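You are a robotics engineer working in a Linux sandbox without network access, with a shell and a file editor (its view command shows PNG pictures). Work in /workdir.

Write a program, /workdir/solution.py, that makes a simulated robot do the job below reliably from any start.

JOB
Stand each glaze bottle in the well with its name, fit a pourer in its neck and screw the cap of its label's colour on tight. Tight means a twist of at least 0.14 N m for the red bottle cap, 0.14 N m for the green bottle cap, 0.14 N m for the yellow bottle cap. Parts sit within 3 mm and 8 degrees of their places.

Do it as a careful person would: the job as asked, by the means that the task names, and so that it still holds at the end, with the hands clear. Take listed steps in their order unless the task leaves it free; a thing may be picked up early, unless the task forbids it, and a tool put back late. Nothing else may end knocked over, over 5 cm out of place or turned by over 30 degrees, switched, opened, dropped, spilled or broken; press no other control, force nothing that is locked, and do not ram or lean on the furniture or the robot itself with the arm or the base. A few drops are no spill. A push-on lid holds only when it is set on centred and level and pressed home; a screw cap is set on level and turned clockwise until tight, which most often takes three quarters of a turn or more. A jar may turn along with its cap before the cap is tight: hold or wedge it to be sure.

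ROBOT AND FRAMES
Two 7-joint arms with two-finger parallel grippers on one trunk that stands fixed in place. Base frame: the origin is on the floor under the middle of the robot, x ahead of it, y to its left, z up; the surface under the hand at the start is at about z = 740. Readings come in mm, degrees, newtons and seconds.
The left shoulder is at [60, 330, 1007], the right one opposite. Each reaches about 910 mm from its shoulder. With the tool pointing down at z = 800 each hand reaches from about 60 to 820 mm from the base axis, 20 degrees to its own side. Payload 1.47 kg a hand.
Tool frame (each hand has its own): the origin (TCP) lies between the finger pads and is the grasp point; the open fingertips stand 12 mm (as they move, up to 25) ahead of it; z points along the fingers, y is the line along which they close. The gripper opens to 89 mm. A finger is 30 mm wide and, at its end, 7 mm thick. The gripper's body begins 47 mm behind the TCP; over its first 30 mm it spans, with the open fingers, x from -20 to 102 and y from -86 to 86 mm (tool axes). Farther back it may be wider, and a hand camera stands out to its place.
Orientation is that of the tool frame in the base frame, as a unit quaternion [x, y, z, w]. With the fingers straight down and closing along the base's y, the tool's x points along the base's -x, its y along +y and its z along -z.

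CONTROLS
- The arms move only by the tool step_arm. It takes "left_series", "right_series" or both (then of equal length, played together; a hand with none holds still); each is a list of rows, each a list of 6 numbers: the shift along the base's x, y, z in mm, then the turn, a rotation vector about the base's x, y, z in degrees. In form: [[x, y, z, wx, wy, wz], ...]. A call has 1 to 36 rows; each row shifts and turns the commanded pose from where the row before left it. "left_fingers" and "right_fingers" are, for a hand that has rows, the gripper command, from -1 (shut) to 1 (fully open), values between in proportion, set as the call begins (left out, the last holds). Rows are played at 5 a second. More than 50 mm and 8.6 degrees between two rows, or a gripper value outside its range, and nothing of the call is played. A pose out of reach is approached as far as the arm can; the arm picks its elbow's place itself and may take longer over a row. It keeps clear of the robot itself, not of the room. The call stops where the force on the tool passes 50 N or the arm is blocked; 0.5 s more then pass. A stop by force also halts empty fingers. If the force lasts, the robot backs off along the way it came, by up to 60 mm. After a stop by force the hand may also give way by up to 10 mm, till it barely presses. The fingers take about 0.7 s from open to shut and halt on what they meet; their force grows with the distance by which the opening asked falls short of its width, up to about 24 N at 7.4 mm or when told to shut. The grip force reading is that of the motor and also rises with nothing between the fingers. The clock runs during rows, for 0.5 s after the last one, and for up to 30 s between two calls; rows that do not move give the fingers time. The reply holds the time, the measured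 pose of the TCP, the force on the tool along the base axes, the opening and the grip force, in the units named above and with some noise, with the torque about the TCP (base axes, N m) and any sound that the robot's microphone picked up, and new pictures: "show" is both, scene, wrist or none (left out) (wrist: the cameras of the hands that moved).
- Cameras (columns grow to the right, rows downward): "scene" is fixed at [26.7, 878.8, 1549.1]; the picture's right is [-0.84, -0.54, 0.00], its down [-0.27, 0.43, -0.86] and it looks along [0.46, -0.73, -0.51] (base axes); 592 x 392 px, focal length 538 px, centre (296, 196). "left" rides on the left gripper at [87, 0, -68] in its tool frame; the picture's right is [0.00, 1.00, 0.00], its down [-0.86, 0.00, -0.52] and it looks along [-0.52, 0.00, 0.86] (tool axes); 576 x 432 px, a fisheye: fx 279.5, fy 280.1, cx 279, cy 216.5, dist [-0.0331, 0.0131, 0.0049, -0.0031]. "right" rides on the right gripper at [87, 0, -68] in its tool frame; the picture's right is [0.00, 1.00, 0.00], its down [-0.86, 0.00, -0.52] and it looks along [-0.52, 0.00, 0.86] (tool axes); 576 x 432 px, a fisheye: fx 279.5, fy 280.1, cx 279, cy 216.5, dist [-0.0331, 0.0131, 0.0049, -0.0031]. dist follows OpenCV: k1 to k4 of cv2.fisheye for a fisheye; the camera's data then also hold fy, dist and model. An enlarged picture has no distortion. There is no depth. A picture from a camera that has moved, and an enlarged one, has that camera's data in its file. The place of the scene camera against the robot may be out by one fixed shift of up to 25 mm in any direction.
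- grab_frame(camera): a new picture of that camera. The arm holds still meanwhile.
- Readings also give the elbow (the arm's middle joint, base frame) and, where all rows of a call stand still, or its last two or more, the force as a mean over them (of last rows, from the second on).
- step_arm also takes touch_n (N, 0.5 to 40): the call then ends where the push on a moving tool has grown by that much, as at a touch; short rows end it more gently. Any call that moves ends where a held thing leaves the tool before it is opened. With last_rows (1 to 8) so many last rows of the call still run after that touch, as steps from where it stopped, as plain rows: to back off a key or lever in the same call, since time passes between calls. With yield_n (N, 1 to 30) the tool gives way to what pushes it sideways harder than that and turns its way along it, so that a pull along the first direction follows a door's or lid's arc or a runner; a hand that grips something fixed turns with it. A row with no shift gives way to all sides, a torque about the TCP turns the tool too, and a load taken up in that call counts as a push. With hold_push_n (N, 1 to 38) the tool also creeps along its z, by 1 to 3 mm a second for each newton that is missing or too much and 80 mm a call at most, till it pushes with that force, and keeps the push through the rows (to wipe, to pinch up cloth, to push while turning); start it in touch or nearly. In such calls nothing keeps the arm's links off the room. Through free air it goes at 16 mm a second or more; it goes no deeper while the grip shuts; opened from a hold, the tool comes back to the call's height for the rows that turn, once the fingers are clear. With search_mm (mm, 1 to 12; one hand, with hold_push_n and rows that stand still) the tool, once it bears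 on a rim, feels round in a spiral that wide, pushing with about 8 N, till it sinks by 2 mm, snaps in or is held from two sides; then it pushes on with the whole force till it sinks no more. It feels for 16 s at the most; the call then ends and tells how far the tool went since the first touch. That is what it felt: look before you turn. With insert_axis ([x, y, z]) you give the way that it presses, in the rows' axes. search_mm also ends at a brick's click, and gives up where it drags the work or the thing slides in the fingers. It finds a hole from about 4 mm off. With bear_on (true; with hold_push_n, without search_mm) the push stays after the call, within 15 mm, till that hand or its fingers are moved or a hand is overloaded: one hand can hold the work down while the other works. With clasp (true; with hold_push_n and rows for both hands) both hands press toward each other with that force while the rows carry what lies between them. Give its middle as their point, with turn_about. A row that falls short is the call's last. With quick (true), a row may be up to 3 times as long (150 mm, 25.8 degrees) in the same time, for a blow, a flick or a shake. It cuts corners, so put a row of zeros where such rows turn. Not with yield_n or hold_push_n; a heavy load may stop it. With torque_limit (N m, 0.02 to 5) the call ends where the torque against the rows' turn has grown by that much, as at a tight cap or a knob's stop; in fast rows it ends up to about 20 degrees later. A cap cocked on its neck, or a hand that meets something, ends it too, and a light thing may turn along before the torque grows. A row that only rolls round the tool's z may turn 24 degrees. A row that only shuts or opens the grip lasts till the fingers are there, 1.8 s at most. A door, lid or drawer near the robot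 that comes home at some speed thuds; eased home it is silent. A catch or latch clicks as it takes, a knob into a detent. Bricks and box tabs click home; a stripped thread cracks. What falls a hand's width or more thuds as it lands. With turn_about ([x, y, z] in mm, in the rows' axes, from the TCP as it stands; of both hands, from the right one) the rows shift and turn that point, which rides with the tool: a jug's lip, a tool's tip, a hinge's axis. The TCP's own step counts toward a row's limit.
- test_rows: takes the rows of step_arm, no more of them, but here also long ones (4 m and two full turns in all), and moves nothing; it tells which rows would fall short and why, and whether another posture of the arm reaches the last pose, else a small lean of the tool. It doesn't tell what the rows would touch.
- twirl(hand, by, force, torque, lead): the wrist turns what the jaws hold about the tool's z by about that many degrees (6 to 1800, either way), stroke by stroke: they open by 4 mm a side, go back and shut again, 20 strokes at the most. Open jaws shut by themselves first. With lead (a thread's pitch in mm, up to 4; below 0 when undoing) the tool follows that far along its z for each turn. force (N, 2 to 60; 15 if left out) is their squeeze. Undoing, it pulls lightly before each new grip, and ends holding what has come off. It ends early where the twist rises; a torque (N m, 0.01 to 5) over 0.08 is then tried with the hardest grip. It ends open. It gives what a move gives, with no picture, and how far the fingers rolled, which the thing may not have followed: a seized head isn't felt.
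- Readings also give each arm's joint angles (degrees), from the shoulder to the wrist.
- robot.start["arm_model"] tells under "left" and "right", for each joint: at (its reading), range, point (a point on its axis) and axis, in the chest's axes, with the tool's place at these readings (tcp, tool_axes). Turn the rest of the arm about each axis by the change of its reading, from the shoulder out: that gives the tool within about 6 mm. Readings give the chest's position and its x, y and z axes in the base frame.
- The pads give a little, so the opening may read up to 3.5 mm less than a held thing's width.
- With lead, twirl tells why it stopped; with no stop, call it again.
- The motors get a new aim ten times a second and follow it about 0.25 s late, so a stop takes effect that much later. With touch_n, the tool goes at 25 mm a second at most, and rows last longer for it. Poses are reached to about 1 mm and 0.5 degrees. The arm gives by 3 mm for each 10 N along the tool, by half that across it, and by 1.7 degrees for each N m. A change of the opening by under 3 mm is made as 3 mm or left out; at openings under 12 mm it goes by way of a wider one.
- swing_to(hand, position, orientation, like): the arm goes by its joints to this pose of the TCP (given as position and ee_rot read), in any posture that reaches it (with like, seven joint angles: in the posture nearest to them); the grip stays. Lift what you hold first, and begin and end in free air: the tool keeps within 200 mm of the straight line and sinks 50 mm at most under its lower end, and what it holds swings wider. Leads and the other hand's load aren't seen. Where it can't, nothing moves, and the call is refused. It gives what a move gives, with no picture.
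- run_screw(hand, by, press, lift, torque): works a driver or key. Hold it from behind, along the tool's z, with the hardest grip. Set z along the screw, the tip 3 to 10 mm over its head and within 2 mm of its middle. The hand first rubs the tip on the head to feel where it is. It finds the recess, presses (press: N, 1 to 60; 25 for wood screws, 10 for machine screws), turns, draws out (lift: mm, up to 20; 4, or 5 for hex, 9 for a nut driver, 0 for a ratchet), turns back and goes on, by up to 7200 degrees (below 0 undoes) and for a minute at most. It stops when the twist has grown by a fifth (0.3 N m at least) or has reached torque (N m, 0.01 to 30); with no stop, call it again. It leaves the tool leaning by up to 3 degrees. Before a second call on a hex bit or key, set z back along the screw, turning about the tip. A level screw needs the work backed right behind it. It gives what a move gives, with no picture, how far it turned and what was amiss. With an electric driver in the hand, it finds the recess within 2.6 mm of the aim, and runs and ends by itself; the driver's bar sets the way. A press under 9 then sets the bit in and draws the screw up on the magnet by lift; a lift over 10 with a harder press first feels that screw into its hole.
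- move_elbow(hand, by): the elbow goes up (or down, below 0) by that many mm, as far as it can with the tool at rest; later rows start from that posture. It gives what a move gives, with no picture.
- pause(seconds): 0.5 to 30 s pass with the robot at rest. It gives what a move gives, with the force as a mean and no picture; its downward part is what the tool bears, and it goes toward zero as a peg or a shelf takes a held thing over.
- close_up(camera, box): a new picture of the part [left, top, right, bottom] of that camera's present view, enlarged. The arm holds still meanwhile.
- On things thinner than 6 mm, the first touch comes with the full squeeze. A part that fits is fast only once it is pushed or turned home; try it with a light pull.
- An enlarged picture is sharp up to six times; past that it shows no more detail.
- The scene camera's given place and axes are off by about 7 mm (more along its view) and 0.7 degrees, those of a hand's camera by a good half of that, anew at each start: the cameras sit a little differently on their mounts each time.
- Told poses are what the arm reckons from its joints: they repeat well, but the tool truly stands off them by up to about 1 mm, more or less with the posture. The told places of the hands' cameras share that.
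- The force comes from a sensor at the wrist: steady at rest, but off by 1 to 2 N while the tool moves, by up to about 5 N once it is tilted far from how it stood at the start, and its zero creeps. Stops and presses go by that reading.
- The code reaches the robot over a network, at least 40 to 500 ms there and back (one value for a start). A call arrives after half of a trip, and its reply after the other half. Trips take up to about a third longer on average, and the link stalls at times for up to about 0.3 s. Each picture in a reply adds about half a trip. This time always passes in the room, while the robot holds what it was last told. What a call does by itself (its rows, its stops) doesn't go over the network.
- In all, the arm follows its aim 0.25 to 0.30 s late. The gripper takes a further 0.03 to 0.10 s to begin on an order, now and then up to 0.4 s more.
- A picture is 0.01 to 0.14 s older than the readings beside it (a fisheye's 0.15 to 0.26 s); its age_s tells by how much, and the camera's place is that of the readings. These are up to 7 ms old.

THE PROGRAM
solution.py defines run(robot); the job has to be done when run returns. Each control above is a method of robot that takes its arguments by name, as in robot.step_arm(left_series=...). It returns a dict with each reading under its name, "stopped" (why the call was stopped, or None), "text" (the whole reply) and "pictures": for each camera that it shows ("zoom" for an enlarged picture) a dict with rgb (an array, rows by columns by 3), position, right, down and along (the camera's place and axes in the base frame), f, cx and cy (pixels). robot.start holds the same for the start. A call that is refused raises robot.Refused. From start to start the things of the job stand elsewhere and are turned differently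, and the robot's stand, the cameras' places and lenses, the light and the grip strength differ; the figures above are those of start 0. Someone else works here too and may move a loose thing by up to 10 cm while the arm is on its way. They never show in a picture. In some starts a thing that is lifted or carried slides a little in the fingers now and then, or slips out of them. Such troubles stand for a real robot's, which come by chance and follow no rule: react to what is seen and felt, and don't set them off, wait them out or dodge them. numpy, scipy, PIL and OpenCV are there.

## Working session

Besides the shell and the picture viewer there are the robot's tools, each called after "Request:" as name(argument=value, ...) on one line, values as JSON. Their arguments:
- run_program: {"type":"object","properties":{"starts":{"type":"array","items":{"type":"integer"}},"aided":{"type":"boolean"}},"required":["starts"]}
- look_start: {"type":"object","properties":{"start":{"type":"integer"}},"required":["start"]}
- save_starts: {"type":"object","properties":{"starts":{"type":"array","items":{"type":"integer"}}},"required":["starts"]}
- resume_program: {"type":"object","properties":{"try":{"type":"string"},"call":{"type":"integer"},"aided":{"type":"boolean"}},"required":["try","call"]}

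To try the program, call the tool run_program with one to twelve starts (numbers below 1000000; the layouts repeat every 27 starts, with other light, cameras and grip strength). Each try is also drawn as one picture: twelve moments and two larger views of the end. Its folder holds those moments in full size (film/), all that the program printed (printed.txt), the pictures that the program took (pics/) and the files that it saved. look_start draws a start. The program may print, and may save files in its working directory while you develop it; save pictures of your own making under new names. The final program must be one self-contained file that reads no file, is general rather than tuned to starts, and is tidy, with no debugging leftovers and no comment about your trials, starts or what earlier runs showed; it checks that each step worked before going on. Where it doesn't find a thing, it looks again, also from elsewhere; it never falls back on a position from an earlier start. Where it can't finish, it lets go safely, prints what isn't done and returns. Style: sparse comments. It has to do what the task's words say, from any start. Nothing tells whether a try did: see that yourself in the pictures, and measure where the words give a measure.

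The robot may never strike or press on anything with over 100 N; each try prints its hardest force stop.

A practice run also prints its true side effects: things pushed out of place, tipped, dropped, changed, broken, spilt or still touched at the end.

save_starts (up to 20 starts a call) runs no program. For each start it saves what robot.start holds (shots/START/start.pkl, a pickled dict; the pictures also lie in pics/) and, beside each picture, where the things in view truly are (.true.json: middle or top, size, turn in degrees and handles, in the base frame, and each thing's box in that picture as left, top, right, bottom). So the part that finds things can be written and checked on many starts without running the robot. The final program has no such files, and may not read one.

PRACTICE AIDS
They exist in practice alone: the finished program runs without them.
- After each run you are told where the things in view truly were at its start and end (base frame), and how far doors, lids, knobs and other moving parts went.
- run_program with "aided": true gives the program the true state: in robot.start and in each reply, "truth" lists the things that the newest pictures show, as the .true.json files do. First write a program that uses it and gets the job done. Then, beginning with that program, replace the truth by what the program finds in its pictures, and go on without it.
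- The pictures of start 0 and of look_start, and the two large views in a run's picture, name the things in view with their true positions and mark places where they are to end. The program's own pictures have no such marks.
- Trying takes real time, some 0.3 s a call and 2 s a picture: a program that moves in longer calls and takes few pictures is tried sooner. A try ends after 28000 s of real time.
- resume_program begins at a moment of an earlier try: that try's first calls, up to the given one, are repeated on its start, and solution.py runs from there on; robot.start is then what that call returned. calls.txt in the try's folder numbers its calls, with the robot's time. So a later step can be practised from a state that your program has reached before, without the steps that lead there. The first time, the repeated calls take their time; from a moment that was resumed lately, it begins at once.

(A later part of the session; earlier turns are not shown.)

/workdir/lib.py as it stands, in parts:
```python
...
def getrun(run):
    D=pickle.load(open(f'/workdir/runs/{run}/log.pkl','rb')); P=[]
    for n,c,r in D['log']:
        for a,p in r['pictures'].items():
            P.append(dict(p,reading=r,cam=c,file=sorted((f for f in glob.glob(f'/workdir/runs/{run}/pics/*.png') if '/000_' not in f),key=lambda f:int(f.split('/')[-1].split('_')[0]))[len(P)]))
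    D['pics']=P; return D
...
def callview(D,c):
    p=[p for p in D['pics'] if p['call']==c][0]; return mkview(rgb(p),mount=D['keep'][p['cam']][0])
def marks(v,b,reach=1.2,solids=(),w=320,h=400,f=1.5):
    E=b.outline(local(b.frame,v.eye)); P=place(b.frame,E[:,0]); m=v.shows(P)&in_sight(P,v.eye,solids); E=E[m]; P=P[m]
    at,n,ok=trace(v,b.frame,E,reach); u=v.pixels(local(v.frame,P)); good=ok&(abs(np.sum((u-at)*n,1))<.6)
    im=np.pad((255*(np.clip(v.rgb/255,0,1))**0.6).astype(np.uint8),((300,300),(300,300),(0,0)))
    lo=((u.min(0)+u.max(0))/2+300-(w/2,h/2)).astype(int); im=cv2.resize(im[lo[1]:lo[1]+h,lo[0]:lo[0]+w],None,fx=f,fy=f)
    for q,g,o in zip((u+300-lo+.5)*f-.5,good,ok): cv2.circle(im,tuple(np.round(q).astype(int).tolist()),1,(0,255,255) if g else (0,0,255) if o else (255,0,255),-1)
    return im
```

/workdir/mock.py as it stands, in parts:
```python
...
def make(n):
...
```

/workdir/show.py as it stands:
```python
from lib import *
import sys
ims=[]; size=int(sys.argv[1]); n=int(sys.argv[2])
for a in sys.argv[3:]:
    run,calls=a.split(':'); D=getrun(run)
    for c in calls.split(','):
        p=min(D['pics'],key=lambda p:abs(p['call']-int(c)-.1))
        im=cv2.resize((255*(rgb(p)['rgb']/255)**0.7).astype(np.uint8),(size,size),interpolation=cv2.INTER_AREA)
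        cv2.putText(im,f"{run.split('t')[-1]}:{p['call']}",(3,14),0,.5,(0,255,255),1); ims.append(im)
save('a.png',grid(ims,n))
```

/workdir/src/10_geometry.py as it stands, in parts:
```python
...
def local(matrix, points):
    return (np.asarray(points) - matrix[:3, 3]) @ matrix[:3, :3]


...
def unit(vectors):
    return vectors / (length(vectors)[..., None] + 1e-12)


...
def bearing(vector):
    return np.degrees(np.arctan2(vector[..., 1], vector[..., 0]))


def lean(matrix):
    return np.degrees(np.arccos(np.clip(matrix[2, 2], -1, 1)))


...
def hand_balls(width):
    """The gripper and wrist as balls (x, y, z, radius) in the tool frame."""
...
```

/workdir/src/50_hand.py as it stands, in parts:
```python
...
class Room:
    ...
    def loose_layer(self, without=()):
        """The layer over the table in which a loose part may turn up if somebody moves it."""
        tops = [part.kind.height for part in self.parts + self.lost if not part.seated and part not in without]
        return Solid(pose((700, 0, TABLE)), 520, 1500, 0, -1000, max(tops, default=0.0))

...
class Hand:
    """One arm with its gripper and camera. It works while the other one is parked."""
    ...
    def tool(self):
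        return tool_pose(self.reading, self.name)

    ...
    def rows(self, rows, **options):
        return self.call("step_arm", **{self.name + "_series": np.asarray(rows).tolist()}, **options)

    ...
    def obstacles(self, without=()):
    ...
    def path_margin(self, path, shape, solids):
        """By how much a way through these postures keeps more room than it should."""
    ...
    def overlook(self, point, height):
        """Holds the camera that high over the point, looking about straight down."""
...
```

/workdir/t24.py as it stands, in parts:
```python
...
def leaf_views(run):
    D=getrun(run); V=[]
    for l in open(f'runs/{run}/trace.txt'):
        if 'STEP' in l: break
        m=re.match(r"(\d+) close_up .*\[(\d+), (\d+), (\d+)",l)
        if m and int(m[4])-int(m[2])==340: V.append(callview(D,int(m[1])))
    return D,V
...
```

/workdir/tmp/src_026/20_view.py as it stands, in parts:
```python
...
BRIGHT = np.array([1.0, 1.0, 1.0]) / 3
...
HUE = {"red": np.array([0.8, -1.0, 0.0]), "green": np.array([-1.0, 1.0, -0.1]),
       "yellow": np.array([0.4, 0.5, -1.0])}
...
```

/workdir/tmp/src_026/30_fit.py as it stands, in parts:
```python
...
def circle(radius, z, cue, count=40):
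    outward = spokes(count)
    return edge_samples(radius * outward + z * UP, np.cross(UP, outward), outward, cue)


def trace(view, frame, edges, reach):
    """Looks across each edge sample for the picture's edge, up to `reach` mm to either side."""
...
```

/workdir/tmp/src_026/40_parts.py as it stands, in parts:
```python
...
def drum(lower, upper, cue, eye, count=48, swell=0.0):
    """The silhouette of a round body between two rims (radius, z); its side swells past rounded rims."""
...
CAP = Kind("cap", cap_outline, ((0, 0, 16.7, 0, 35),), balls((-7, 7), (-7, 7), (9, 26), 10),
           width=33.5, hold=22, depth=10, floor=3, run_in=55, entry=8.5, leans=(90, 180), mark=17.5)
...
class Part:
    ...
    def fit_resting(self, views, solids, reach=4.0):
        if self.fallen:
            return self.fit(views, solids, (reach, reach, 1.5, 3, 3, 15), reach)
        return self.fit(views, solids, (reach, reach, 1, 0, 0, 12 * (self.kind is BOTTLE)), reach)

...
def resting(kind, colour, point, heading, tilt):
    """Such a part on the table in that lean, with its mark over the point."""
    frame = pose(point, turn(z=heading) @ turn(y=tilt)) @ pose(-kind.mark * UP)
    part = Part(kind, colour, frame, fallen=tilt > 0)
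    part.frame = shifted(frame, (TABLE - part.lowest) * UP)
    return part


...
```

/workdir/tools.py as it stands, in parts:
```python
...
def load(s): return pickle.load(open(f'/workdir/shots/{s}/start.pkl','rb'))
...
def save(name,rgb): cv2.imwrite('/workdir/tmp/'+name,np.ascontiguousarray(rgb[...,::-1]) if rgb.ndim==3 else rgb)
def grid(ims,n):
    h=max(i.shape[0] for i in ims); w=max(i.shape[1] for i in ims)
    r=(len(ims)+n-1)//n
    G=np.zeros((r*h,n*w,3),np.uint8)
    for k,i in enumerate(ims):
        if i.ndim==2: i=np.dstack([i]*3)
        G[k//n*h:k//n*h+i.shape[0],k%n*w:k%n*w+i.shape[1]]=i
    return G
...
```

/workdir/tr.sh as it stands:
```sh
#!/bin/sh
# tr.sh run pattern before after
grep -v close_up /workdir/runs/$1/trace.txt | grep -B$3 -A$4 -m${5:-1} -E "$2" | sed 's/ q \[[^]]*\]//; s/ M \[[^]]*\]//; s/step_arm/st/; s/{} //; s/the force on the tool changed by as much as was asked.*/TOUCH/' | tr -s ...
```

```bash
cd /workdir && grep -v close_up runs/027_start0/trace.txt | grep -B14 -A2 -m1 "hardest" | sed 's/ M \[[^]]*\]//; s/step_arm/st/; s/{} //' | cut -c1-330; grep -l hardest runs/*/trace.txt
```

```text
136 st r {'touch_n': 8} 187.7 [453.0, -264.2, 773.6] F [0.3, 0.3, 0.5] w 55.5 q [21, 7, -20, 155, -52, -2, -126] 
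137 st r {'touch_n': 8} 188.4 [453.7, -263.5, 774.5] F [0.6, 0.6, 0.3] w 55.5 q [20, 7, -19, 155, -51, -2, -127] 
138 st r {'touch_n': 8} 189.2 [452.5, -263.3, 773.7] F [0.4, 1.0, 0.8] w 55.5 q [21, 7, -20, 155, -52, -2, -126] 
139 st r {'right_fingers': -1.0} 191.1 [452.4, -263.3, 773.6] F [0.5, 0.9, 0.8] w 33.2 q [21, 7, -20, 155, -52, -2, -126] 
140 st r 194.2 [452.2, -263.2, 833.9] F [0.8, 0.8, 0.3] w 33.2 q [18, -8, -11, 158, -22, 10, -153] 
141 pause r 195.2 [452.1, -263.3, 833.6] F [0.9, 0.8, 0.2] w 33.2 q [18, -8, -11, 158, -22, 10, -153] 
   # slide red cap 0.87 [-0.05  0.09  0.07]
143 st r 197.5 [440.8, -173.5, 947.5] F [0.6, 0.9, 0.4] w 33.2 q [23, -21, 2, 148, -13, 36, -146] 
144 st r 203.9 [400.9, 162.1, 947.5] F [1.1, 2.2, 0.1] w 33.2 q [112, 45, -39, 107, 99, -39, -38] 
145 st r 206.0 [398.7, 164.0, 817.5] F [0.7, 2.1, 0.3] w 33.2 q [112, 65, -38, 107, 91, -35, -12] 
146 pause r 207.0 [398.7, 163.6, 817.1] F [0.7, 2.1, 0.1] w 33.2 q [112, 65, -38, 107, 91, -35, -12] 
   # slide red cap 0.87 [ 0.06 -0.03 -0.32]
148 st r 208.3 [443.7, 176.2, 788.2] F [0.4, 2.5, 0.4] w 33.2 q [105, 72, -37, 98, 88, -33, -11] 
149 st r {'touch_n': 5} 209.1 [444.3, 175.7, 790.0] F [0.7, 2.4, 0.1] w 33.2 q [105, 72, -38, 99, 88, -33, -11] 
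150 st r {'touch_n': 5} 212.3 [444.5, 176.4, 773.3] F [0.5, 2.2, -0.1] w 33.2 q [104, 74, -37, 97, 87, -34, -9] hardest press of base, trunk or arm so far: 40 N stops so far: 1 stopped in row 14 (right hand): the arm was blocked; the commanded pose is now the measured one
151 st r {'right_fingers': 0.06516853932584277} 213.5 [444.6, 176.3, 773.5] F [0.5, 2.2, 0.0] w 47.2 q [104, 74, -37, 97, 87, -34, -9] hardest press of base, trunk or arm so far: 40 N stops so far: 1
152 pause r 214.6 [444.6, 176.3, 773.5] F [0.7, 2.3, 0.4] w 47.2 q [104, 74, -37, 97, 87, -34, -9] hardest press of base, trunk or arm so far: 40 N stops so far: 1
runs/021_start47/trace.txt
runs/022_start47/trace.txt
runs/027_start0/trace.txt
```

View /workdir/runs/027_start0/film.png

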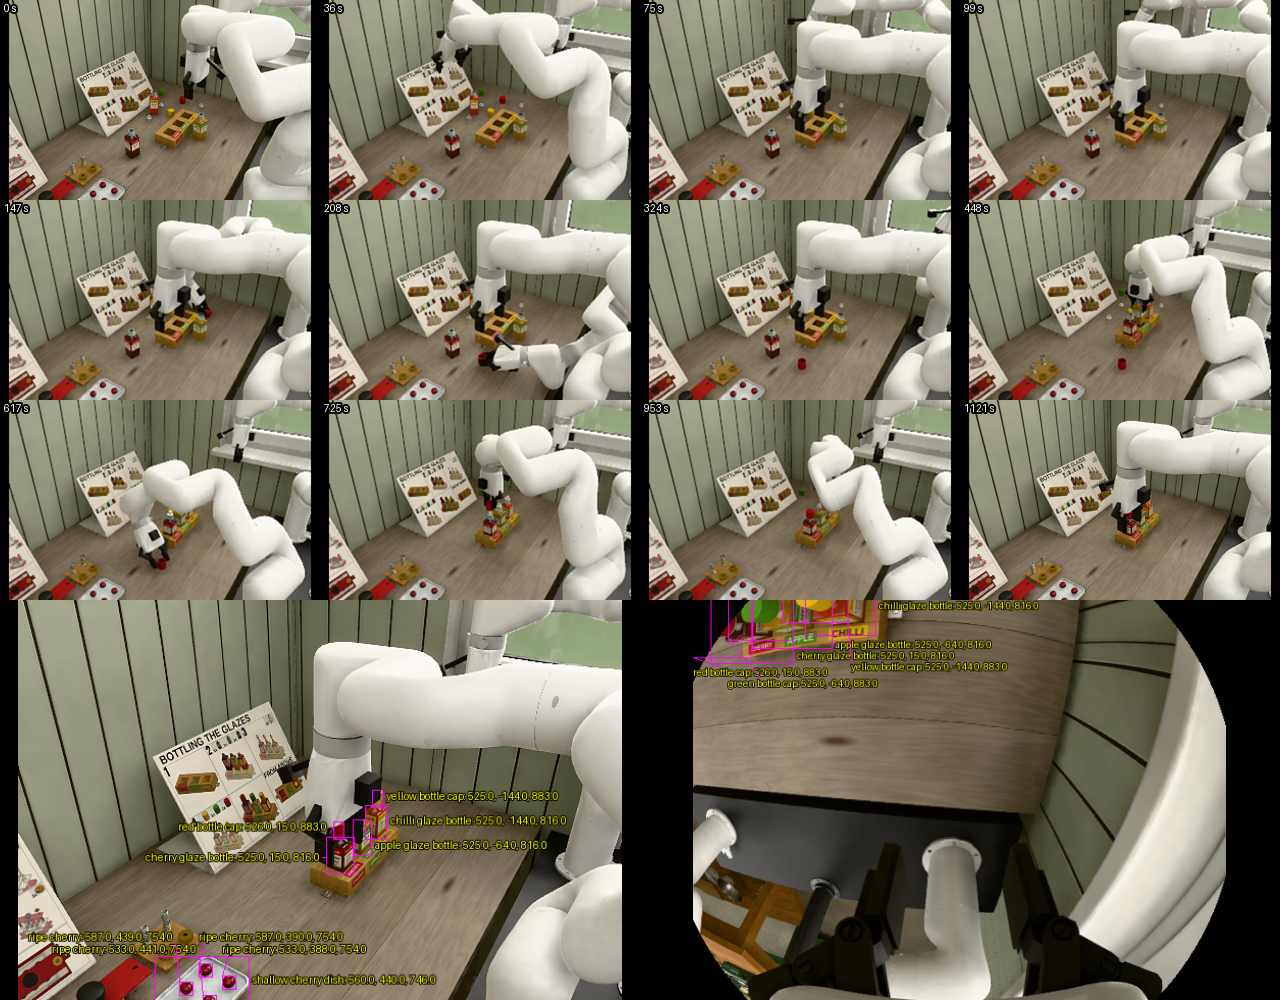

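```bash
cd /workdir && grep -v -E "close_up|pause" runs/027_start0/trace.txt | head -24 | sed 's/ M \[[^]]*\]//; s/step_arm/st/; s/{} //; s/ F \[[^]]*\]//' | cut -c1-130; grep -c glide runs/027*/trace.txt; cat > t31.py <<'EOF'
from mock import *
D=pickle.load(open('runs/027_start0/log.pkl','rb'))
job=make(0); room=job.room; room.rack,room.wells,room.wall,room.leaflet=D['keep']['room']
r=[r for n,c,r in D['log'] if list(r['pictures'].values())[0]['call']==76][0]
for h in job.hands: h.reading=r; h.parking=h.joints; print(h.joints,h.tool[:3,3])
s=job.hands[1]
solids=[*s.obstacles(),s.room.loose_layer()]
path=np.linspace(s.joints,[31, -18, -15, 131, -7, 42, 5],60)
print([(k,round(s.path_margin(path,hand_balls(s.width),[x]))) for k,x in enumerate(solids) if s.path_margin(path,hand_balls(s.width),[x])<0])
EOF
python3 t31.py
```

```text
1 move_elbow l {'by': 150} 0.9 [379.1, 97.5, 1081.7] w 88.8 q [57, -17, -18, 115, -5, 82, -139] 
2 move_elbow r {'by': 150} 2.3 [406.3, -220.4, 1089.6] w 88.8 q [44, -24, -20, 118, -8, 84, -154] 
   # bench 0.98 [526.58 -65.   792.34] 422.0
3 swing_to l 5.9 [359.1, 304.0, 1080.1] w 88.8 q [6, -35, -1, 129, 0, 85, 0] 
4 swing_to r 6.8 [406.2, -220.7, 1119.6] w 88.8 q [36, -22, -14, 113, -6, 89, -157] 
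5 swing_to r 10.8 [359.4, -304.0, 1080.1] w 88.8 q [24, -36, -13, 129, -8, 86, 9] 
6 swing_to l 14.1 [526.5, -65.9, 945.4] w 88.8 q [38, 29, 3, 81, -2, 70, -124] 
9 swing_to l 18.6 [481.1, -118.7, 944.9] w 88.8 q [46, 25, 1, 88, -1, 61, 7] 
12 swing_to l 21.9 [496.1, -38.7, 944.8] w 88.8 q [41, 4, -1, 137, -1, -3, 1] 
15 swing_to l 24.9 [571.9, -11.6, 944.9] w 88.8 q [34, 20, -1, 98, 3, 50, -8] 
18 swing_to l 29.4 [526.6, -64.7, 944.9] w 88.8 q [42, 29, -2, 82, 1, 70, 124] 
   # calib left 5 0.96 [524.83 -65.46 786.06] [-0.03 -0.08 -0.  ]
21 swing_to l 33.9 [655.6, 112.6, 1113.0] w 88.8 q [18, 12, 2, 88, 0, 56, 0] 
   # confirm red bottle [606.82 184.39 804.11] 74 lean 0 0.94
   # confirm white pourer [698.97 -72.48 751.83] 0 lean 0 0.78
   # confirm white pourer [ 691.65 -149.54  751.92] 0 lean 0 0.24
28 swing_to l 37.7 [416.6, 175.1, 1113.6] w 88.8 q [24, -37, 0, 134, 0, 57, 0] 
   # confirm white pourer [431.83 -80.15 751.83] 0 lean 0 0.36
   # confirm white pourer [517.85 367.24 751.93] 0 lean 0 0.24
33 swing_to l 40.7 [358.5, 304.2, 1079.8] w 88.8 q [5, -35, 0, 130, 0, 85, 0] 
34 swing_to r 45.1 [499.2, -79.9, 1235.7] w 88.8 q [36, 22, -12, 42, 5, 116, -127] 
35 swing_to r 47.1 [524.6, -65.4, 944.6] w 88.8 q [42, 14, -14, 104, 4, 63, -128] 
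38 swing_to r 51.3 [559.4, -126.4, 944.8] w 88.8 q [36, 11, -15, 109, 4, 56, -10] 
41 swing_to r 54.5 [489.9, -85.5, 945.5] w 88.8 q [35, -9, -10, 152, -20, -5, 16] 
runs/027_start0/trace.txt:9
runs/027_start21/trace.txt:1
runs/027_start22/trace.txt:1
runs/027_start7/trace.txt:7
[  5. -35.   0. 130.   0.  85.  -0.] [ 358.  304. 1080.]
[ 14.  14. -16.  95.   6.  46.  -4.] [ 704. -329. 1048.]
[]
```

```bash
cd /workdir && cat >> t31.py <<'EOF'
def sw(s,goal,joints):
    print(goal[:3,3],joints)
    path=np.linspace(s.joints,joints,60)
    print([(k,round(s.path_margin(path,hand_balls(s.width),[x]))) for k,x in enumerate(solids) if s.path_margin(path,hand_balls(s.width),[x])<0])
    return True
Hand.swing=sw
for p in ((395,-195),(445,-105),(395,-385)): s.overlook(np.array([*p,740.]),400)
EOF
python3 t31.py;  grep -v -E "close_up|pause" runs/027_start0/trace.txt | grep -E -B2 -A2 "glide|SETBACK" | tail -42 | sed 's/ M \[[^]]*\]//; s/step_arm/st/; s/{} //; s/ F \[[^]]*\]//; s/hardest.*//' | cut -c1-130
```

```text
[  5. -35.   0. 130.   0.  85.  -0.] [ 358.  304. 1080.]
[ 14.  14. -16.  95.   6.  46.  -4.] [ 704. -329. 1048.]
[]
77 st r {'touch_n': 8} 98.8 [704.9, -328.0, 1107.2] w 88.8 q [14, 14, -16, 85, 5, 56, -3] 
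78 swing_to r 104.0 [524.3, -211.1, 1047.2] w 88.8 q [31, -18, -15, 131, -7, 42, 5] 
--
116 st r {'right_fingers': 1.0} 154.4 [409.2, -271.2, 1047.4] w 88.8 q [25, -46, -12, 149, -14, 52, 11] 
   # confirm red cap [ 459.23 -263.98  759.29] -180 lean 91 0.99
   # glide True
120 st r {'touch_n': 8} 161.2 [408.7, -271.1, 1107.6] w 88.8 q [26, -46, -11, 139, -12, 61, 10] 
121 swing_to r 166.0 [308.2, -357.8, 1047.0] w 88.8 q [12, -74, -11, 159, -16, 70, 15] 
--
151 st r {'right_fingers': 0.06516853932584277} 213.5 [444.6, 176.3, 773.5] w 47.2 q [104, 74, -37, 97, 87, -34, -9] 
154 st r 215.8 [395.3, 162.7, 792.2] w 47.2 q [110, 68, -35, 106, 89, -38, -9] 
   # glide True
155 st r {'touch_n': 8} 227.5 [395.0, 162.7, 959.8] w 47.2 q [112, 42, -39, 108, 98, -40, -39] 
156 swing_to l 234.9 [440.2, 187.5, 1067.1] w 88.8 q [20, -18, 0, 120, 0, 73, 0] 
--
   # grasp white pourer [ 523.94 -323.86] right 21 23 tilt 40 open 46
161 swing_to l 239.9 [358.3, 304.2, 1080.2] w 88.8 q [5, -35, 0, 130, 0, 85, 0] 
   # glide True
162 st r {'touch_n': 8} 248.5 [394.5, 163.1, 1019.6] w 47.2 q [110, 35, -36, 103, 104, -44, -53] 
   # grasp green bottle [418.46 -77.77] right 17 37 tilt 30 open 68
   # glide True
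163 st r {'touch_n': 8} 266.6 [394.9, 163.0, 1079.9] w 47.2 q [108, 29, -35, 96, 109, -48, -67] 
   # glide True
164 st r {'touch_n': 8} 278.3 [395.4, 162.7, 1139.9] w 47.2 q [103, 26, -31, 87, 114, -52, -80] 
   # TIPPED
   # STEP stand it in its well yellow
   # grasp yellow bottle [ 710.31 -138.2 ] right 2 1 tilt 0 open 68
   # glide True
165 st r {'touch_n': 8} 288.6 [395.6, 162.5, 1199.3] w 47.2 q [99, 26, -28, 73, 122, -56, -95] 
   # SETBACK the right hand has no free way to [ 710. -138.  918.]
   # STEP stand it in its well green
   # grasp green bottle [418.46 -77.77] right 2 2 tilt 0 open 68
--
174 st r {'touch_n': 6} 309.2 [418.8, -77.3, 821.4] w 68.0 q [59, 8, -23, 134, 5, 38, -41] 
176 st r 311.6 [418.6, -77.6, 888.1] w 68.0 q [58, 0, -23, 131, 0, 50, -38] 
   # SETBACK stopped in row 3 (right hand): the force on the tool changed by as much as was asked; the commanded pose now lies on 
   # STEP stand it in its well red
177 swing_to r 315.5 [418.5, -77.2, 1228.2] w 68.0 q [54, 2, -20, 71, 0, 108, -38] 
REFUSED swing_to {'hand': 'right', 'position': [132.0588484045441, -282.7868720140395, 1228.1], 'like': [-8.335418298437164, -75.7
   # glide True
178 st r {'touch_n': 8} 318.6 [418.4, -77.6, 1288.5] w 68.0 q [48, 16, -21, 40, 7, 125, -41] 
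179 swing_to r 320.2 [418.1, -77.6, 1288.5] w 68.0 q [48, 16, -21, 40, 7, 125, -41] Traceback (most recent call last):
  File "/workdir/t31.py", line 16, in <module>
    for p in ((395,-195),(445,-105),(395,-385)): s.overlook(np.array([*p,740.]),400)
                                                 ~~~~~~~~~~^^^^^^^^^^^^^^^^^^^^^^^^^
  File "<string>", line 1023, in overlook
mock.Setback: the right hand has no room over [ 395. -195.  740.]
```

```bash
cd /workdir && grep -v -E "close_up|pause" runs/027_start21/trace.txt | awk '$1+0>=142{p=1} $1+0>=168{p=0} $1+0>=236{p=1} $1+0>=290{p=0} p' | sed 's/ M \[[^]]*\]//; s/step_arm/st/; s/{} //; s/ q \[[^]]*\]//; s/hardest.*//' | cut -c1-150; ./tr.sh 027_start22 "SETBACK" 22 8
```

```text
142 swing_to r 193.7 [547.2, -165.0, 818.8] F [-0.2, -0.2, 0.3] w 88.8 
143 st r {'right_fingers': 0.03370786516853941} 196.1 [546.4, -165.6, 818.2] F [0.3, -0.2, 0.5] w 45.6 
   # locate white pourer 0.92 [ 525.65 -164.86  740.44] [-0.71  0.15  0.21]
146 st r {'touch_n': 6} 199.1 [542.1, -164.3, 797.1] F [0.4, -0.2, 0.7] w 45.6 
   # locate white pourer 0.84 [ 526.01 -164.79  740.84] [ 0.35  0.08 -1.18]
149 st r {'touch_n': 6} 202.4 [537.1, -165.2, 769.5] F [0.3, -0.2, 0.2] w 45.6 
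   # locate white pourer 0.8 [ 525.18 -164.78  739.99] [-0.83  0.   -0.05]
152 st r {'touch_n': 8} 204.9 [536.8, -164.1, 769.0] F [0.2, -0.4, 0.6] w 45.6 
153 st r {'touch_n': 8} 205.8 [536.1, -165.6, 769.2] F [0.0, -0.3, 0.2] w 45.6 
154 st r {'touch_n': 8} 206.7 [537.1, -165.1, 768.8] F [-0.3, -0.5, -0.3] w 45.6 
155 st r {'touch_n': 8} 207.7 [535.7, -164.3, 770.2] F [-0.1, -0.2, 0.1] w 45.6 
156 st r {'right_fingers': -1.0} 209.2 [535.7, -164.4, 769.9] F [0.1, -0.4, 0.0] w 23.6 
157 st r 210.8 [535.7, -164.6, 829.8] F [0.5, -0.6, -0.3] w 23.6 
   # slide white pourer 0.88 [0.   0.37 0.04]
160 st r 214.0 [535.6, -164.4, 920.3] F [0.0, 0.0, 0.1] w 23.6 
161 st r 218.5 [497.9, -114.1, 921.3] F [-1.5, 0.4, 0.7] w 0.0 heard: thud stopped in row 20 (right hand): the held thing left the tool; the commanded
162 swing_to r 222.0 [451.3, -146.6, 1038.1] F [0.7, -0.7, 0.6] w 0.0 
163 st r {'right_fingers': 1.0} 223.7 [451.6, -146.5, 1038.0] F [0.7, -0.3, 0.6] w 88.8 
   # confirm white pourer [464.98 -88.12 751.22] 133 lean 118 0.92
   # grasp green bottle [560.81 120.27] left 28 26 tilt 40 open 68
167 swing_to r 230.4 [358.4, -304.5, 1080.1] F [0.0, -0.3, -0.3] w 88.8 
237 swing_to r 335.0 [358.4, -304.0, 1079.5] F [0.1, -0.5, 0.2] w 59.6 
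238 swing_to l 337.6 [532.7, 140.6, 843.3] F [-0.2, 0.1, 0.8] w 88.4 
239 st l {'left_fingers': 0.5280898876404494} 339.2 [532.7, 140.7, 843.4] F [-0.3, 0.3, 0.7] w 67.6 
   # locate green bottle 0.89 [441.18 193.19 763.42] [ 0.53 -0.35 -0.08]
242 st l {'touch_n': 6} 342.9 [512.2, 152.7, 815.7] F [-0.1, 0.1, 1.4] w 67.6 
   # locate green bottle 0.83 [441.21 193.02 763.35] [ 0.03 -0.17  0.14]
245 st l {'touch_n': 6} 347.2 [485.9, 167.0, 780.2] F [-0.1, 0.0, 0.9] w 67.6 
   # locate green bottle 0.92 [440.9  193.14 763.34] [-0.31  0.12  0.03]
248 st l {'touch_n': 8} 349.7 [486.0, 166.8, 778.9] F [-0.2, 0.2, 0.8] w 67.6 
249 st l {'left_fingers': -1.0} 351.2 [486.7, 167.2, 778.8] F [-1.3, 0.8, 2.1] w 46.0 
250 st l 352.9 [486.5, 167.1, 839.1] F [-0.5, 0.2, -2.3] w 46.0 
   # slide green bottle 0.92 [-0.03  0.09 -0.07]
253 st l 356.4 [486.6, 167.0, 942.8] F [-0.6, 0.1, -2.6] w 46.0 
254 st l 362.7 [517.1, 159.3, 943.0] F [-0.3, 0.2, -2.2] w 46.0 
255 st l 364.2 [515.6, 159.6, 869.7] F [-0.2, 0.1, -2.5] w 46.0 
   # slide green bottle 0.0 [0. 0. 0.]
   # SETBACK the green bottle has turned in the fingers
258 st l {'touch_n': 5} 369.1 [515.3, 160.1, 816.9] F [-0.5, 0.2, -2.3] w 46.0 
259 st l {'touch_n': 5} 372.5 [515.1, 160.2, 796.7] F [-0.7, -0.1, -2.1] w 46.0 stopped in row 13 (left hand): the force on the tool changed by as muc
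260 st l {'left_fingers': 0.348314606741573} 373.8 [515.2, 160.3, 796.7] F [-0.7, 0.0, 0.8] w 59.6 
263 st l 376.7 [548.5, 159.8, 825.3] F [-0.4, 0.2, 0.8] w 59.6 
   # STEP stand it in its well red
264 swing_to l 380.7 [453.8, 182.1, 1045.9] F [-0.1, -0.2, 1.1] w 59.6 
265 st l {'left_fingers': 1.0} 382.6 [453.9, 182.0, 1045.8] F [-0.2, 0.0, 1.1] w 88.4 
   # confirm green bottle [498.29 160.8  803.07] 0 lean 0 0.98
   # confirm white pourer [616.72 316.13 751.92] 0 lean 0 0.17
   # grasp red bottle [783.35 155.56] left 6 7 tilt 10 open 68
270 swing_to l 388.3 [767.3, 155.0, 916.1] F [-0.2, 0.0, 1.2] w 88.4 
271 st l {'left_fingers': 0.5280898876404494} 389.6 [767.2, 154.8, 916.1] F [-0.3, 0.1, 1.2] w 67.6 
   # locate red bottle 0.96 [782.7  155.85 738.65] [-0.65  0.29  0.19]
274 st l {'touch_n': 6} 393.4 [772.7, 155.8, 877.1] F [-0.1, 0.3, 1.1] w 67.6 
   # locate red bottle 0.85 [782.7  155.98 738.6 ] [ 0.01  0.13 -0.01]
277 st l {'touch_n': 6} 397.5 [781.2, 156.0, 831.8] F [-0.3, 0.1, 1.2] w 67.6 
   # locate red bottle 0.77 [783.08 156.11 738.87] [0.38 0.13 0.72]
280 st l {'left_fingers': -1.0} 400.6 [781.2, 156.0, 832.2] F [-0.4, 0.1, 1.1] w 46.0 
281 st l 402.2 [781.4, 155.7, 891.5] F [-0.3, -0.2, -2.4] w 46.0 
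   # slide red bottle 0.66 [ 0.07  0.33 -0.14]
284 st l 406.4 [762.0, 160.4, 981.5] F [-0.7, 0.0, -1.9] w 46.0 
285 st l 409.6 [623.7, -34.7, 981.4] F [-0.5, -0.2, -2.5] w 46.0 
286 st l 411.1 [623.0, -35.9, 919.9] F [-0.1, -0.2, -1.9] w 46.0 
   # slide red bottle 0.65 [0.08 0.04 0.14]
   # rack 0.94 [ 0.49  0.58 -0.02  0.    0.    0.  ]
146 swing_to r 220.3 [358.6, -303.6, 1080.5] F [0.0, 0.0, 0.1] w 59.6 
147 swing_to l 222.1 [472.9, 140.4, 1047.7] F [0.1, 0.3, 0.2] w 88.8 
148 pause l 223.2 [473.2, 141.1, 1047.8] F [0.1, 0.1, 0.2] w 88.8 
 # confirm green bottle [519.24 120.11 762.24] -54 lean 89 0.78
 # confirm white pourer [666.7 267.62 752.02] 0 lean 0 0.16
152 swing_to l 227.1 [358.7, 304.3, 1080.6] F [-0.1, -0.1, 0.3] w 88.8 
 # TIPPED
 # STEP stand it in its well yellow
 # grasp yellow bottle [719.25 146.41] right 27 27 tilt 40 open 68
153 swing_to r 230.3 [702.4, 88.4, 895.8] F [0.4, 0.0, -1.4] w 59.6 
154 st r {'right_fingers': 0.5280898876404494} 231.7 [702.3, 88.4, 895.8] F [0.4, 0.1, -1.5] w 67.5 
155 pause r 232.8 [702.3, 88.4, 895.8] F [0.5, 0.1, -1.5] w 67.5 
 # locate yellow bottle 0.86 [720.38 146.98 740.32] [1.13 0.57 0.39]
157 st r {'touch_n': 6} 235.5 [710.3, 112.6, 867.1] F [0.4, -0.1, -1.4] w 67.5 
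158 pause r 236.7 [710.3, 112.5, 867.0] F [0.4, 0.0, -1.5] w 67.5 
 # locate yellow bottle 0.94 [720.41 146.98 740.26] [0.02 0. 0.03]
160 st r {'touch_n': 6} 239.6 [719.2, 141.7, 831.4] F [0.3, 0.0, -1.5] w 67.5 
161 pause r 240.8 [719.2, 141.5, 831.3] F [0.3, 0.0, -1.6] w 67.5 
 # locate yellow bottle 0.94 [720.43 147.04 740.03] [0.03 0.06 0.01]
163 st r {'right_fingers': -1.0} 243.3 [719.2, 141.6, 831.4] F [0.4, 0.2, -1.5] w 45.9 
164 st r 245.4 [719.1, 141.6, 889.0] F [0.2, 0.0, -4.7] w 24.9 stopped in row 4 (right hand): the held thing left the tool; the commanded pose is now the measured one
165 pause r 246.5 [719.1, 141.7, 889.3] F [0.3, 0.0, -4.8] w 24.9 
 # SETBACK stopped in row 4 (right hand): the held thing left the tool; the commanded pose is now the measured one
166 st r {'touch_n': 5} 248.3 [719.2, 141.7, 880.5] F [0.3, -0.2, -3.3] w 24.9 stopped in row 5 (right hand): TOUCH
167 st r {'right_fingers': 0.348314606741573} 249.8 [719.3, 141.7, 880.6] F [0.3, 0.0, -1.5] w 59.6 
168 pause r 250.9 [719.3, 141.7, 880.5] F [0.2, 0.0, -1.5] w 59.6 
170 st r 252.9 [704.4, 88.8, 945.2] F [0.4, 0.0, -1.8] w 59.6 
 # STEP stand it in its well green
171 swing_to r 255.5 [358.6, -304.1, 1079.8] F [0.2, 0.2, 0.2] w 59.6 
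172 swing_to l 257.3 [670.7, 159.6, 1046.6] F [0.5, 0.5, 0.2] w 88.8 
173 pause l 258.5 [670.4, 159.8, 1047.7] F [0.2, 0.1, 0.4] w 88.8 
```

```bash
cd /workdir && python3 show.py 320 4 027_start21:252,257,123,109 027_start22:310,121 027_start7:218,372
```

```text
(no output)
```

View /workdir/tmp/a.png

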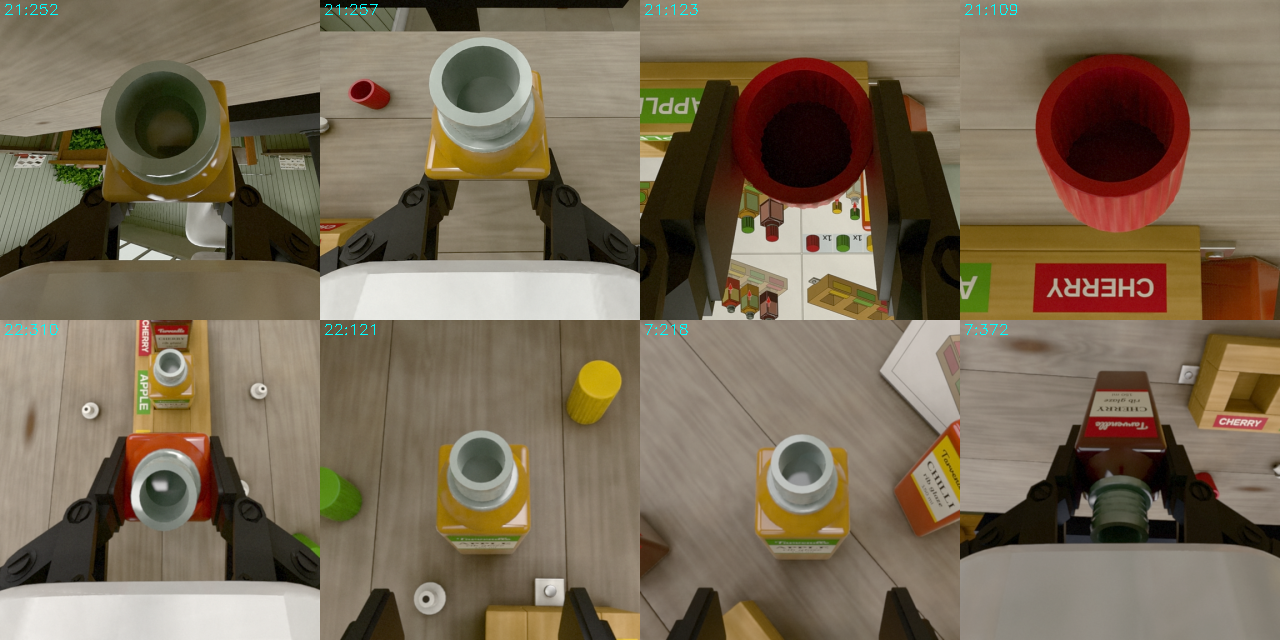

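```bash
cd /workdir && cat > t32.py <<'EOF'
from lib import *
D=getrun('027_start21')
for c in (109,112,123):
    p=[p for p in D['pics'] if p['call']==c][0]; v=callview(D,c)
    t=[t for t in p['reading']['truth'] if t['name']=='red bottle cap'][0]; print(t['centre'],t.get('size'))
    best=None
    for r in (12.6,12.8,13.0,13.2,13.5):
        def outline(colour,eye):
            edges = drum((16.7, 0.55), (16.7, 34.35), HUE[colour], eye, 60, 0.23)
            return np.concatenate([edges, circle(r, 0, -BRIGHT, 48)])
        object.__setattr__(CAP,'outline',outline)
        if c<120:
            P=[resting(CAP,'red',np.array(t['centre']),h,90) for h in range(0,360,10)]
        else: P=[Part(CAP,'red',v.tool@[h for h in D['keep']['holds'] if h[0]==c][0][3],fallen=True)]
        S=[(q.fit_resting([v],[],2.),q) for q in P]; s,q=max(S,key=lambda x:x[0])
        print(c,r,round(s,2),q.middle-t['centre'],round(lean(q.frame),1))
EOF
python3 t32.py
```

```text
[418.0, -23.0, 757.0] [34.0, 34.0, 35.0]
109 12.6 1.0 [-1.28 -0.44  0.05] 89.7
109 12.8 1.0 [-1.28 -0.44  0.05] 89.7
109 13.0 1.0 [-1.28 -0.44  0.05] 89.7
109 13.2 1.0 [-1.28 -0.44  0.05] 89.7
109 13.5 1.0 [-1.28 -0.44  0.05] 89.7
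[418.0, -23.0, 757.0] [34.0, 34.0, 35.0]
112 12.6 1.0 [-1.34 -0.3  -0.06] 89.8
112 12.8 1.0 [-1.34 -0.3  -0.06] 89.8
112 13.0 1.0 [-1.34 -0.3  -0.06] 89.8
112 13.2 1.0 [-1.34 -0.3  -0.06] 89.8
112 13.5 1.0 [-1.34 -0.3  -0.06] 89.8
[419.0, -22.0, 817.0] [34.0, 34.0, 35.0]
123 12.6 0.66 [-3.14 -0.83  0.63] 92.0
123 12.8 0.77 [-2.81 -0.85  0.6 ] 91.9
123 13.0 0.8 [-2.64 -0.67  0.52] 91.7
123 13.2 0.82 [-2.03 -0.79  0.42] 91.4
123 13.5 0.83 [-0.97 -0.82  0.26] 90.9
```

```bash
cd /workdir && cat > t32.py <<'EOF'
from lib import *
ims=[]
for run in ('027_start21','027_start7','027_start0'):
  D=getrun(run)
  for l0,l in zip(open(f'runs/{run}/trace.txt'),list(open(f'runs/{run}/trace.txt'))[1:]):
    if 'locate red cap' not in l: continue
    c=int(l0.split()[0]); w=l.replace('[',' ').replace(']',' ').split(); z=float(w[7])
    if not 750<z<800: continue
    p=[p for p in D['pics'] if p['call']==c][0]; v=callview(D,c)
    t=[t for t in p['reading']['truth'] if t['name']=='red bottle cap'][0]; C=np.array(t['centre'])
    q0=resting(CAP,'red',C,bearing(C-np.array(w[5:8],float)),90 if z<768 else 180)
    if unit(local(q0.frame,v.eye))[2]>-.15: continue
    out=[]
    for r in (12.6,12.9,13.2,13.5):
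        def outline(colour,eye):
            return np.concatenate([drum((16.7, 0.55), (16.7, 34.35), HUE[colour], eye, 60, 0.23), circle(r, 0, -BRIGHT, 48)])
        object.__setattr__(CAP,'outline',outline)
        q=Part(CAP,'red',q0.frame,fallen=True); s=q.fit_resting([v],[],3.); out+=[r,round(s,2),(q.middle-C).round(1)]
    print(run[-2:],c,w[4],round(z),*out)
    if len(ims)<4 and c%2: ims.append(marks(v,q,w=300,h=300,f=1))
save('a.png',grid(ims,4))
EOF
python3 t32.py
```

```text
21 109 0.68 762 12.6 0.81 [-2.3 -0.4  0.5] 12.9 0.94 [-2.  -0.4  0.4] 13.2 0.94 [-1.6 -0.4  0.2] 13.5 0.94 [-0.7 -0.5 -0.1]
21 112 0.66 762 12.6 0.82 [-2.2 -0.2  0.4] 12.9 0.98 [-2.  -0.3  0.2] 13.2 0.97 [-1.7 -0.3  0.1] 13.5 0.97 [-0.8 -0.3 -0.2]
21 115 0.59 760 12.6 0.69 [-2.5 -0.7  0.5] 12.9 0.92 [-2.1 -0.7  0.4] 13.2 0.91 [-1.7 -0.7  0.3] 13.5 0.91 [-0.7 -0.8  0.1]
21 545 1.0 775 12.6 0.95 [-0.9 -0.7  0.9] 12.9 1.0 [-0.9 -0.7  0.9] 13.2 1.0 [-0.9 -0.7  0.8] 13.5 1.0 [-0.9 -0.7  0.8]
21 548 0.93 775 12.6 0.96 [-0.9 -0.9  0.9] 12.9 1.0 [-0.9 -1.   1. ] 13.2 1.0 [-0.9 -1.   1. ] 13.5 1.0 [-0.8 -1.   1. ]
t7 108 0.91 757 12.6 0.81 [1.3 0.  0.9] 12.9 0.9 [1.2 0.1 0.8] 13.2 0.91 [1.  0.2 0.6] 13.5 0.91 [0.6 0.4 0.2]
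t7 111 0.94 757 12.6 0.84 [1.2 0.2 0.9] 12.9 0.94 [1.1 0.3 0.8] 13.2 0.94 [0.9 0.4 0.6] 13.5 0.94 [0.5 0.7 0.2]
t7 114 0.91 757 12.6 0.82 [1.3 0.3 0.9] 12.9 0.92 [1.1 0.5 0.7] 13.2 0.91 [0.8 0.6 0.5] 13.5 0.91 [0.4 0.9 0.2]
t7 682 0.98 776 12.6 0.97 [0.3 0.4 1.4] 12.9 0.99 [0.3 0.4 1.4] 13.2 1.0 [0.3 0.4 1.4] 13.5 1.0 [0.4 0.4 1.5]
t0 128 0.87 757 12.6 0.83 [-2.4 -0.4  0.3] 12.9 0.88 [-2.3 -0.4  0.2] 13.2 0.88 [-2.1 -0.4  0. ] 13.5 0.87 [-1.9 -0.4 -0.2]
t0 131 0.88 757 12.6 0.75 [-2.3 -0.3  0.2] 12.9 0.86 [-2.1 -0.3  0.1] 13.2 0.88 [-1.9 -0.3 -0.1] 13.5 0.88 [-1.5 -0.3 -0.4]
t0 134 0.87 757 12.6 0.81 [-2.  -0.6  0.2] 12.9 0.88 [-1.8 -0.6  0. ] 13.2 0.87 [-1.5 -0.6 -0.1] 13.5 0.87 [-1.1 -0.6 -0.3]
t0 420 1.0 776 12.6 0.98 [ 0.2 -0.1  0.9] 12.9 1.0 [ 0.2 -0.1  1. ] 13.2 1.0 [ 0.3 -0.1  1. ] 13.5 1.0 [ 0.3 -0.1  1. ]
```

View /workdir/tmp/a.png

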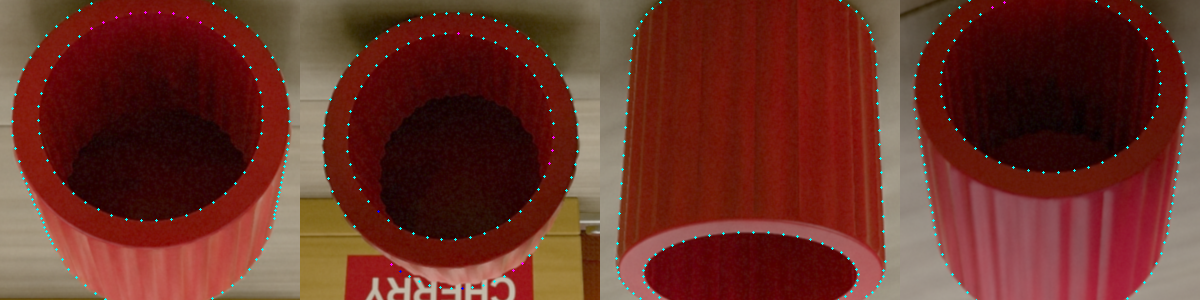

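```bash
cd /workdir && for a in "027_start22 117 128" "027_start7 214 226" "027_start21 167 178"; do set -- $a; awk -v a=$2 -v b=$3 '$1+0>=a{p=1} $1+0>=b{p=0} p' runs/$1/trace.txt | sed 's/ M \[[^]]*\]//; s/step_arm/st/; s/{} //; s/ F \[[^]]*\]//; s/hardest.*//' | grep -v close_up | cut -c1-150; done; python3 - <<'EOF'
from lib import *
for run,cs in (('027_start22',(121,124,127)),('027_start7',(218,221,224)),('027_start21',(171,174,177))):
    D=getrun(run)
    for c in cs:
        p=[p for p in D['pics'] if p['call']==c][0]
        print(run,c,[t['centre'] for t in p['reading']['truth'] if t['name']=='apple glaze bottle'],p.get('age_s'))
EOF
```

```text
   # confirm white pourer [ 552.53 -183.88  751.72] 0 lean 0 0.88
   # grasp green bottle [ 726.89 -353.54] right 27 32 tilt 40 open 68
118 swing_to r 176.0 [726.3, -283.4, 860.6] w 88.8 q [26, 58, -18, 56, -24, 79, 110] 
119 st r {'right_fingers': 0.5280898876404494} 177.3 [726.5, -283.5, 861.4] w 68.0 q [26, 58, -18, 56, -24, 79, 110] 
120 pause r 178.5 [726.5, -283.5, 861.4] w 68.0 q [26, 58, -18, 56, -24, 79, 110] 
   # locate green bottle 0.92 [ 727.23 -359.22  740.15] [ 0.35 -5.68  0.07]
122 st r {'touch_n': 6} 182.1 [725.9, -310.4, 828.5] w 68.0 q [25, 59, -20, 60, -26, 74, 112] 
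123 pause r 183.3 [725.9, -310.4, 828.6] w 68.0 q [25, 59, -20, 60, -26, 74, 112] 
   # locate green bottle 0.97 [ 727.02 -354.37  740.12] [-0.22  4.85  0.16]
125 st r {'touch_n': 6} 186.9 [726.5, -339.4, 795.1] w 68.0 q [22, 59, -19, 64, -25, 68, 112] 
126 pause r 188.1 [726.5, -339.4, 795.0] w 68.0 q [22, 59, -19, 64, -25, 68, 112] 
   # locate green bottle 0.93 [ 727.12 -354.42  739.88] [ 0.1  -0.05  0.05]
214 swing_to l 378.9 [645.7, 24.3, 900.1] w 48.1 q [43, 42, -5, 76, -40, 68, 107] 
215 swing_to l 379.8 [645.7, 24.2, 860.6] w 48.1 q [43, 44, -6, 77, -40, 65, 110] 
216 st l {'left_fingers': 0.5280898876404494} 381.1 [645.3, 24.3, 860.8] w 67.6 q [43, 44, -6, 77, -40, 65, 110] 
217 pause l 382.3 [645.3, 24.3, 860.8] w 67.6 q [43, 44, -6, 77, -40, 65, 110] 
   # locate green bottle 0.94 [692.79  82.74 739.87] [ 2.67  3.81 -0.21]
219 st l {'touch_n': 6} 384.9 [661.9, 44.9, 828.4] w 67.6 q [43, 48, -8, 78, -43, 62, 112] 
220 pause l 386.1 [661.7, 44.9, 828.1] w 67.6 q [43, 48, -8, 78, -43, 62, 112] 
   # locate green bottle 0.91 [692.38  82.15 740.19] [-0.41 -0.58 -0.17]
222 st l {'touch_n': 6} 389.1 [681.3, 68.5, 794.7] w 67.6 q [39, 51, -7, 78, -46, 57, 113] 
223 pause l 390.2 [681.3, 68.5, 794.7] w 67.6 q [39, 51, -7, 78, -46, 57, 113] 
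   # locate green bottle 0.97 [689.31  78.51 740.25] [-3.06 -3.65  0.2 ]
225 st l {'touch_n': 8} 391.5 [679.6, 66.4, 794.8] w 67.6 q [39, 51, -7, 78, -46, 57, 113] 
167 swing_to r 230.4 [358.4, -304.5, 1080.1] w 88.8 q [24, -36, -14, 129, -8, 86, 9] 
168 swing_to l 234.0 [606.5, 173.6, 858.9] w 48.0 q [2, 45, 3, 73, 29, 89, -135] 
169 st l {'left_fingers': 0.5280898876404494} 235.4 [606.5, 173.5, 859.2] w 67.6 q [2, 45, 3, 73, 29, 89, -135] 
170 pause l 236.5 [606.5, 173.5, 859.2] w 67.6 q [2, 45, 3, 73, 29, 89, -135] 
   # locate green bottle 0.94 [558.78 115.69 740.64] [-2.03 -4.58 -0.08]
172 st l {'touch_n': 6} 239.2 [590.7, 152.8, 829.9] w 68.0 q [2, 46, 4, 78, 31, 84, -136] 
173 pause l 240.3 [590.8, 153.0, 829.9] w 67.6 q [2, 46, 4, 78, 31, 84, -136] 
   # locate green bottle 0.97 [560.99 118.21 740.57] [2.21 2.53 0.12]
175 st l {'touch_n': 6} 243.3 [571.5, 130.6, 794.5] w 67.6 q [4, 45, 5, 85, 32, 77, -137] 
176 pause l 244.4 [571.7, 130.9, 794.7] w 67.6 q [4, 45, 5, 85, 32, 77, -137] 
   # locate green bottle 0.96 [561.96 119.36 740.37] [ 0.96  1.14 -0.  ]
027_start22 121 [[727.0, -354.0, 804.0]] 0.186
027_start22 124 [[727.0, -354.0, 804.0]] 0.205
027_start22 127 [[727.0, -354.0, 804.0]] 0.201
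027_start7 218 [[690.0, 78.0, 804.0]] 0.188
027_start7 221 [[690.0, 78.0, 804.0]] 0.169
027_start7 224 [[690.0, 78.0, 804.0]] 0.187
027_start21 171 [[563.0, 121.0, 804.0]] 0.212
027_start21 174 [[563.0, 121.0, 804.0]] 0.217
027_start21 177 [[563.0, 121.0, 804.0]] 0.221
```

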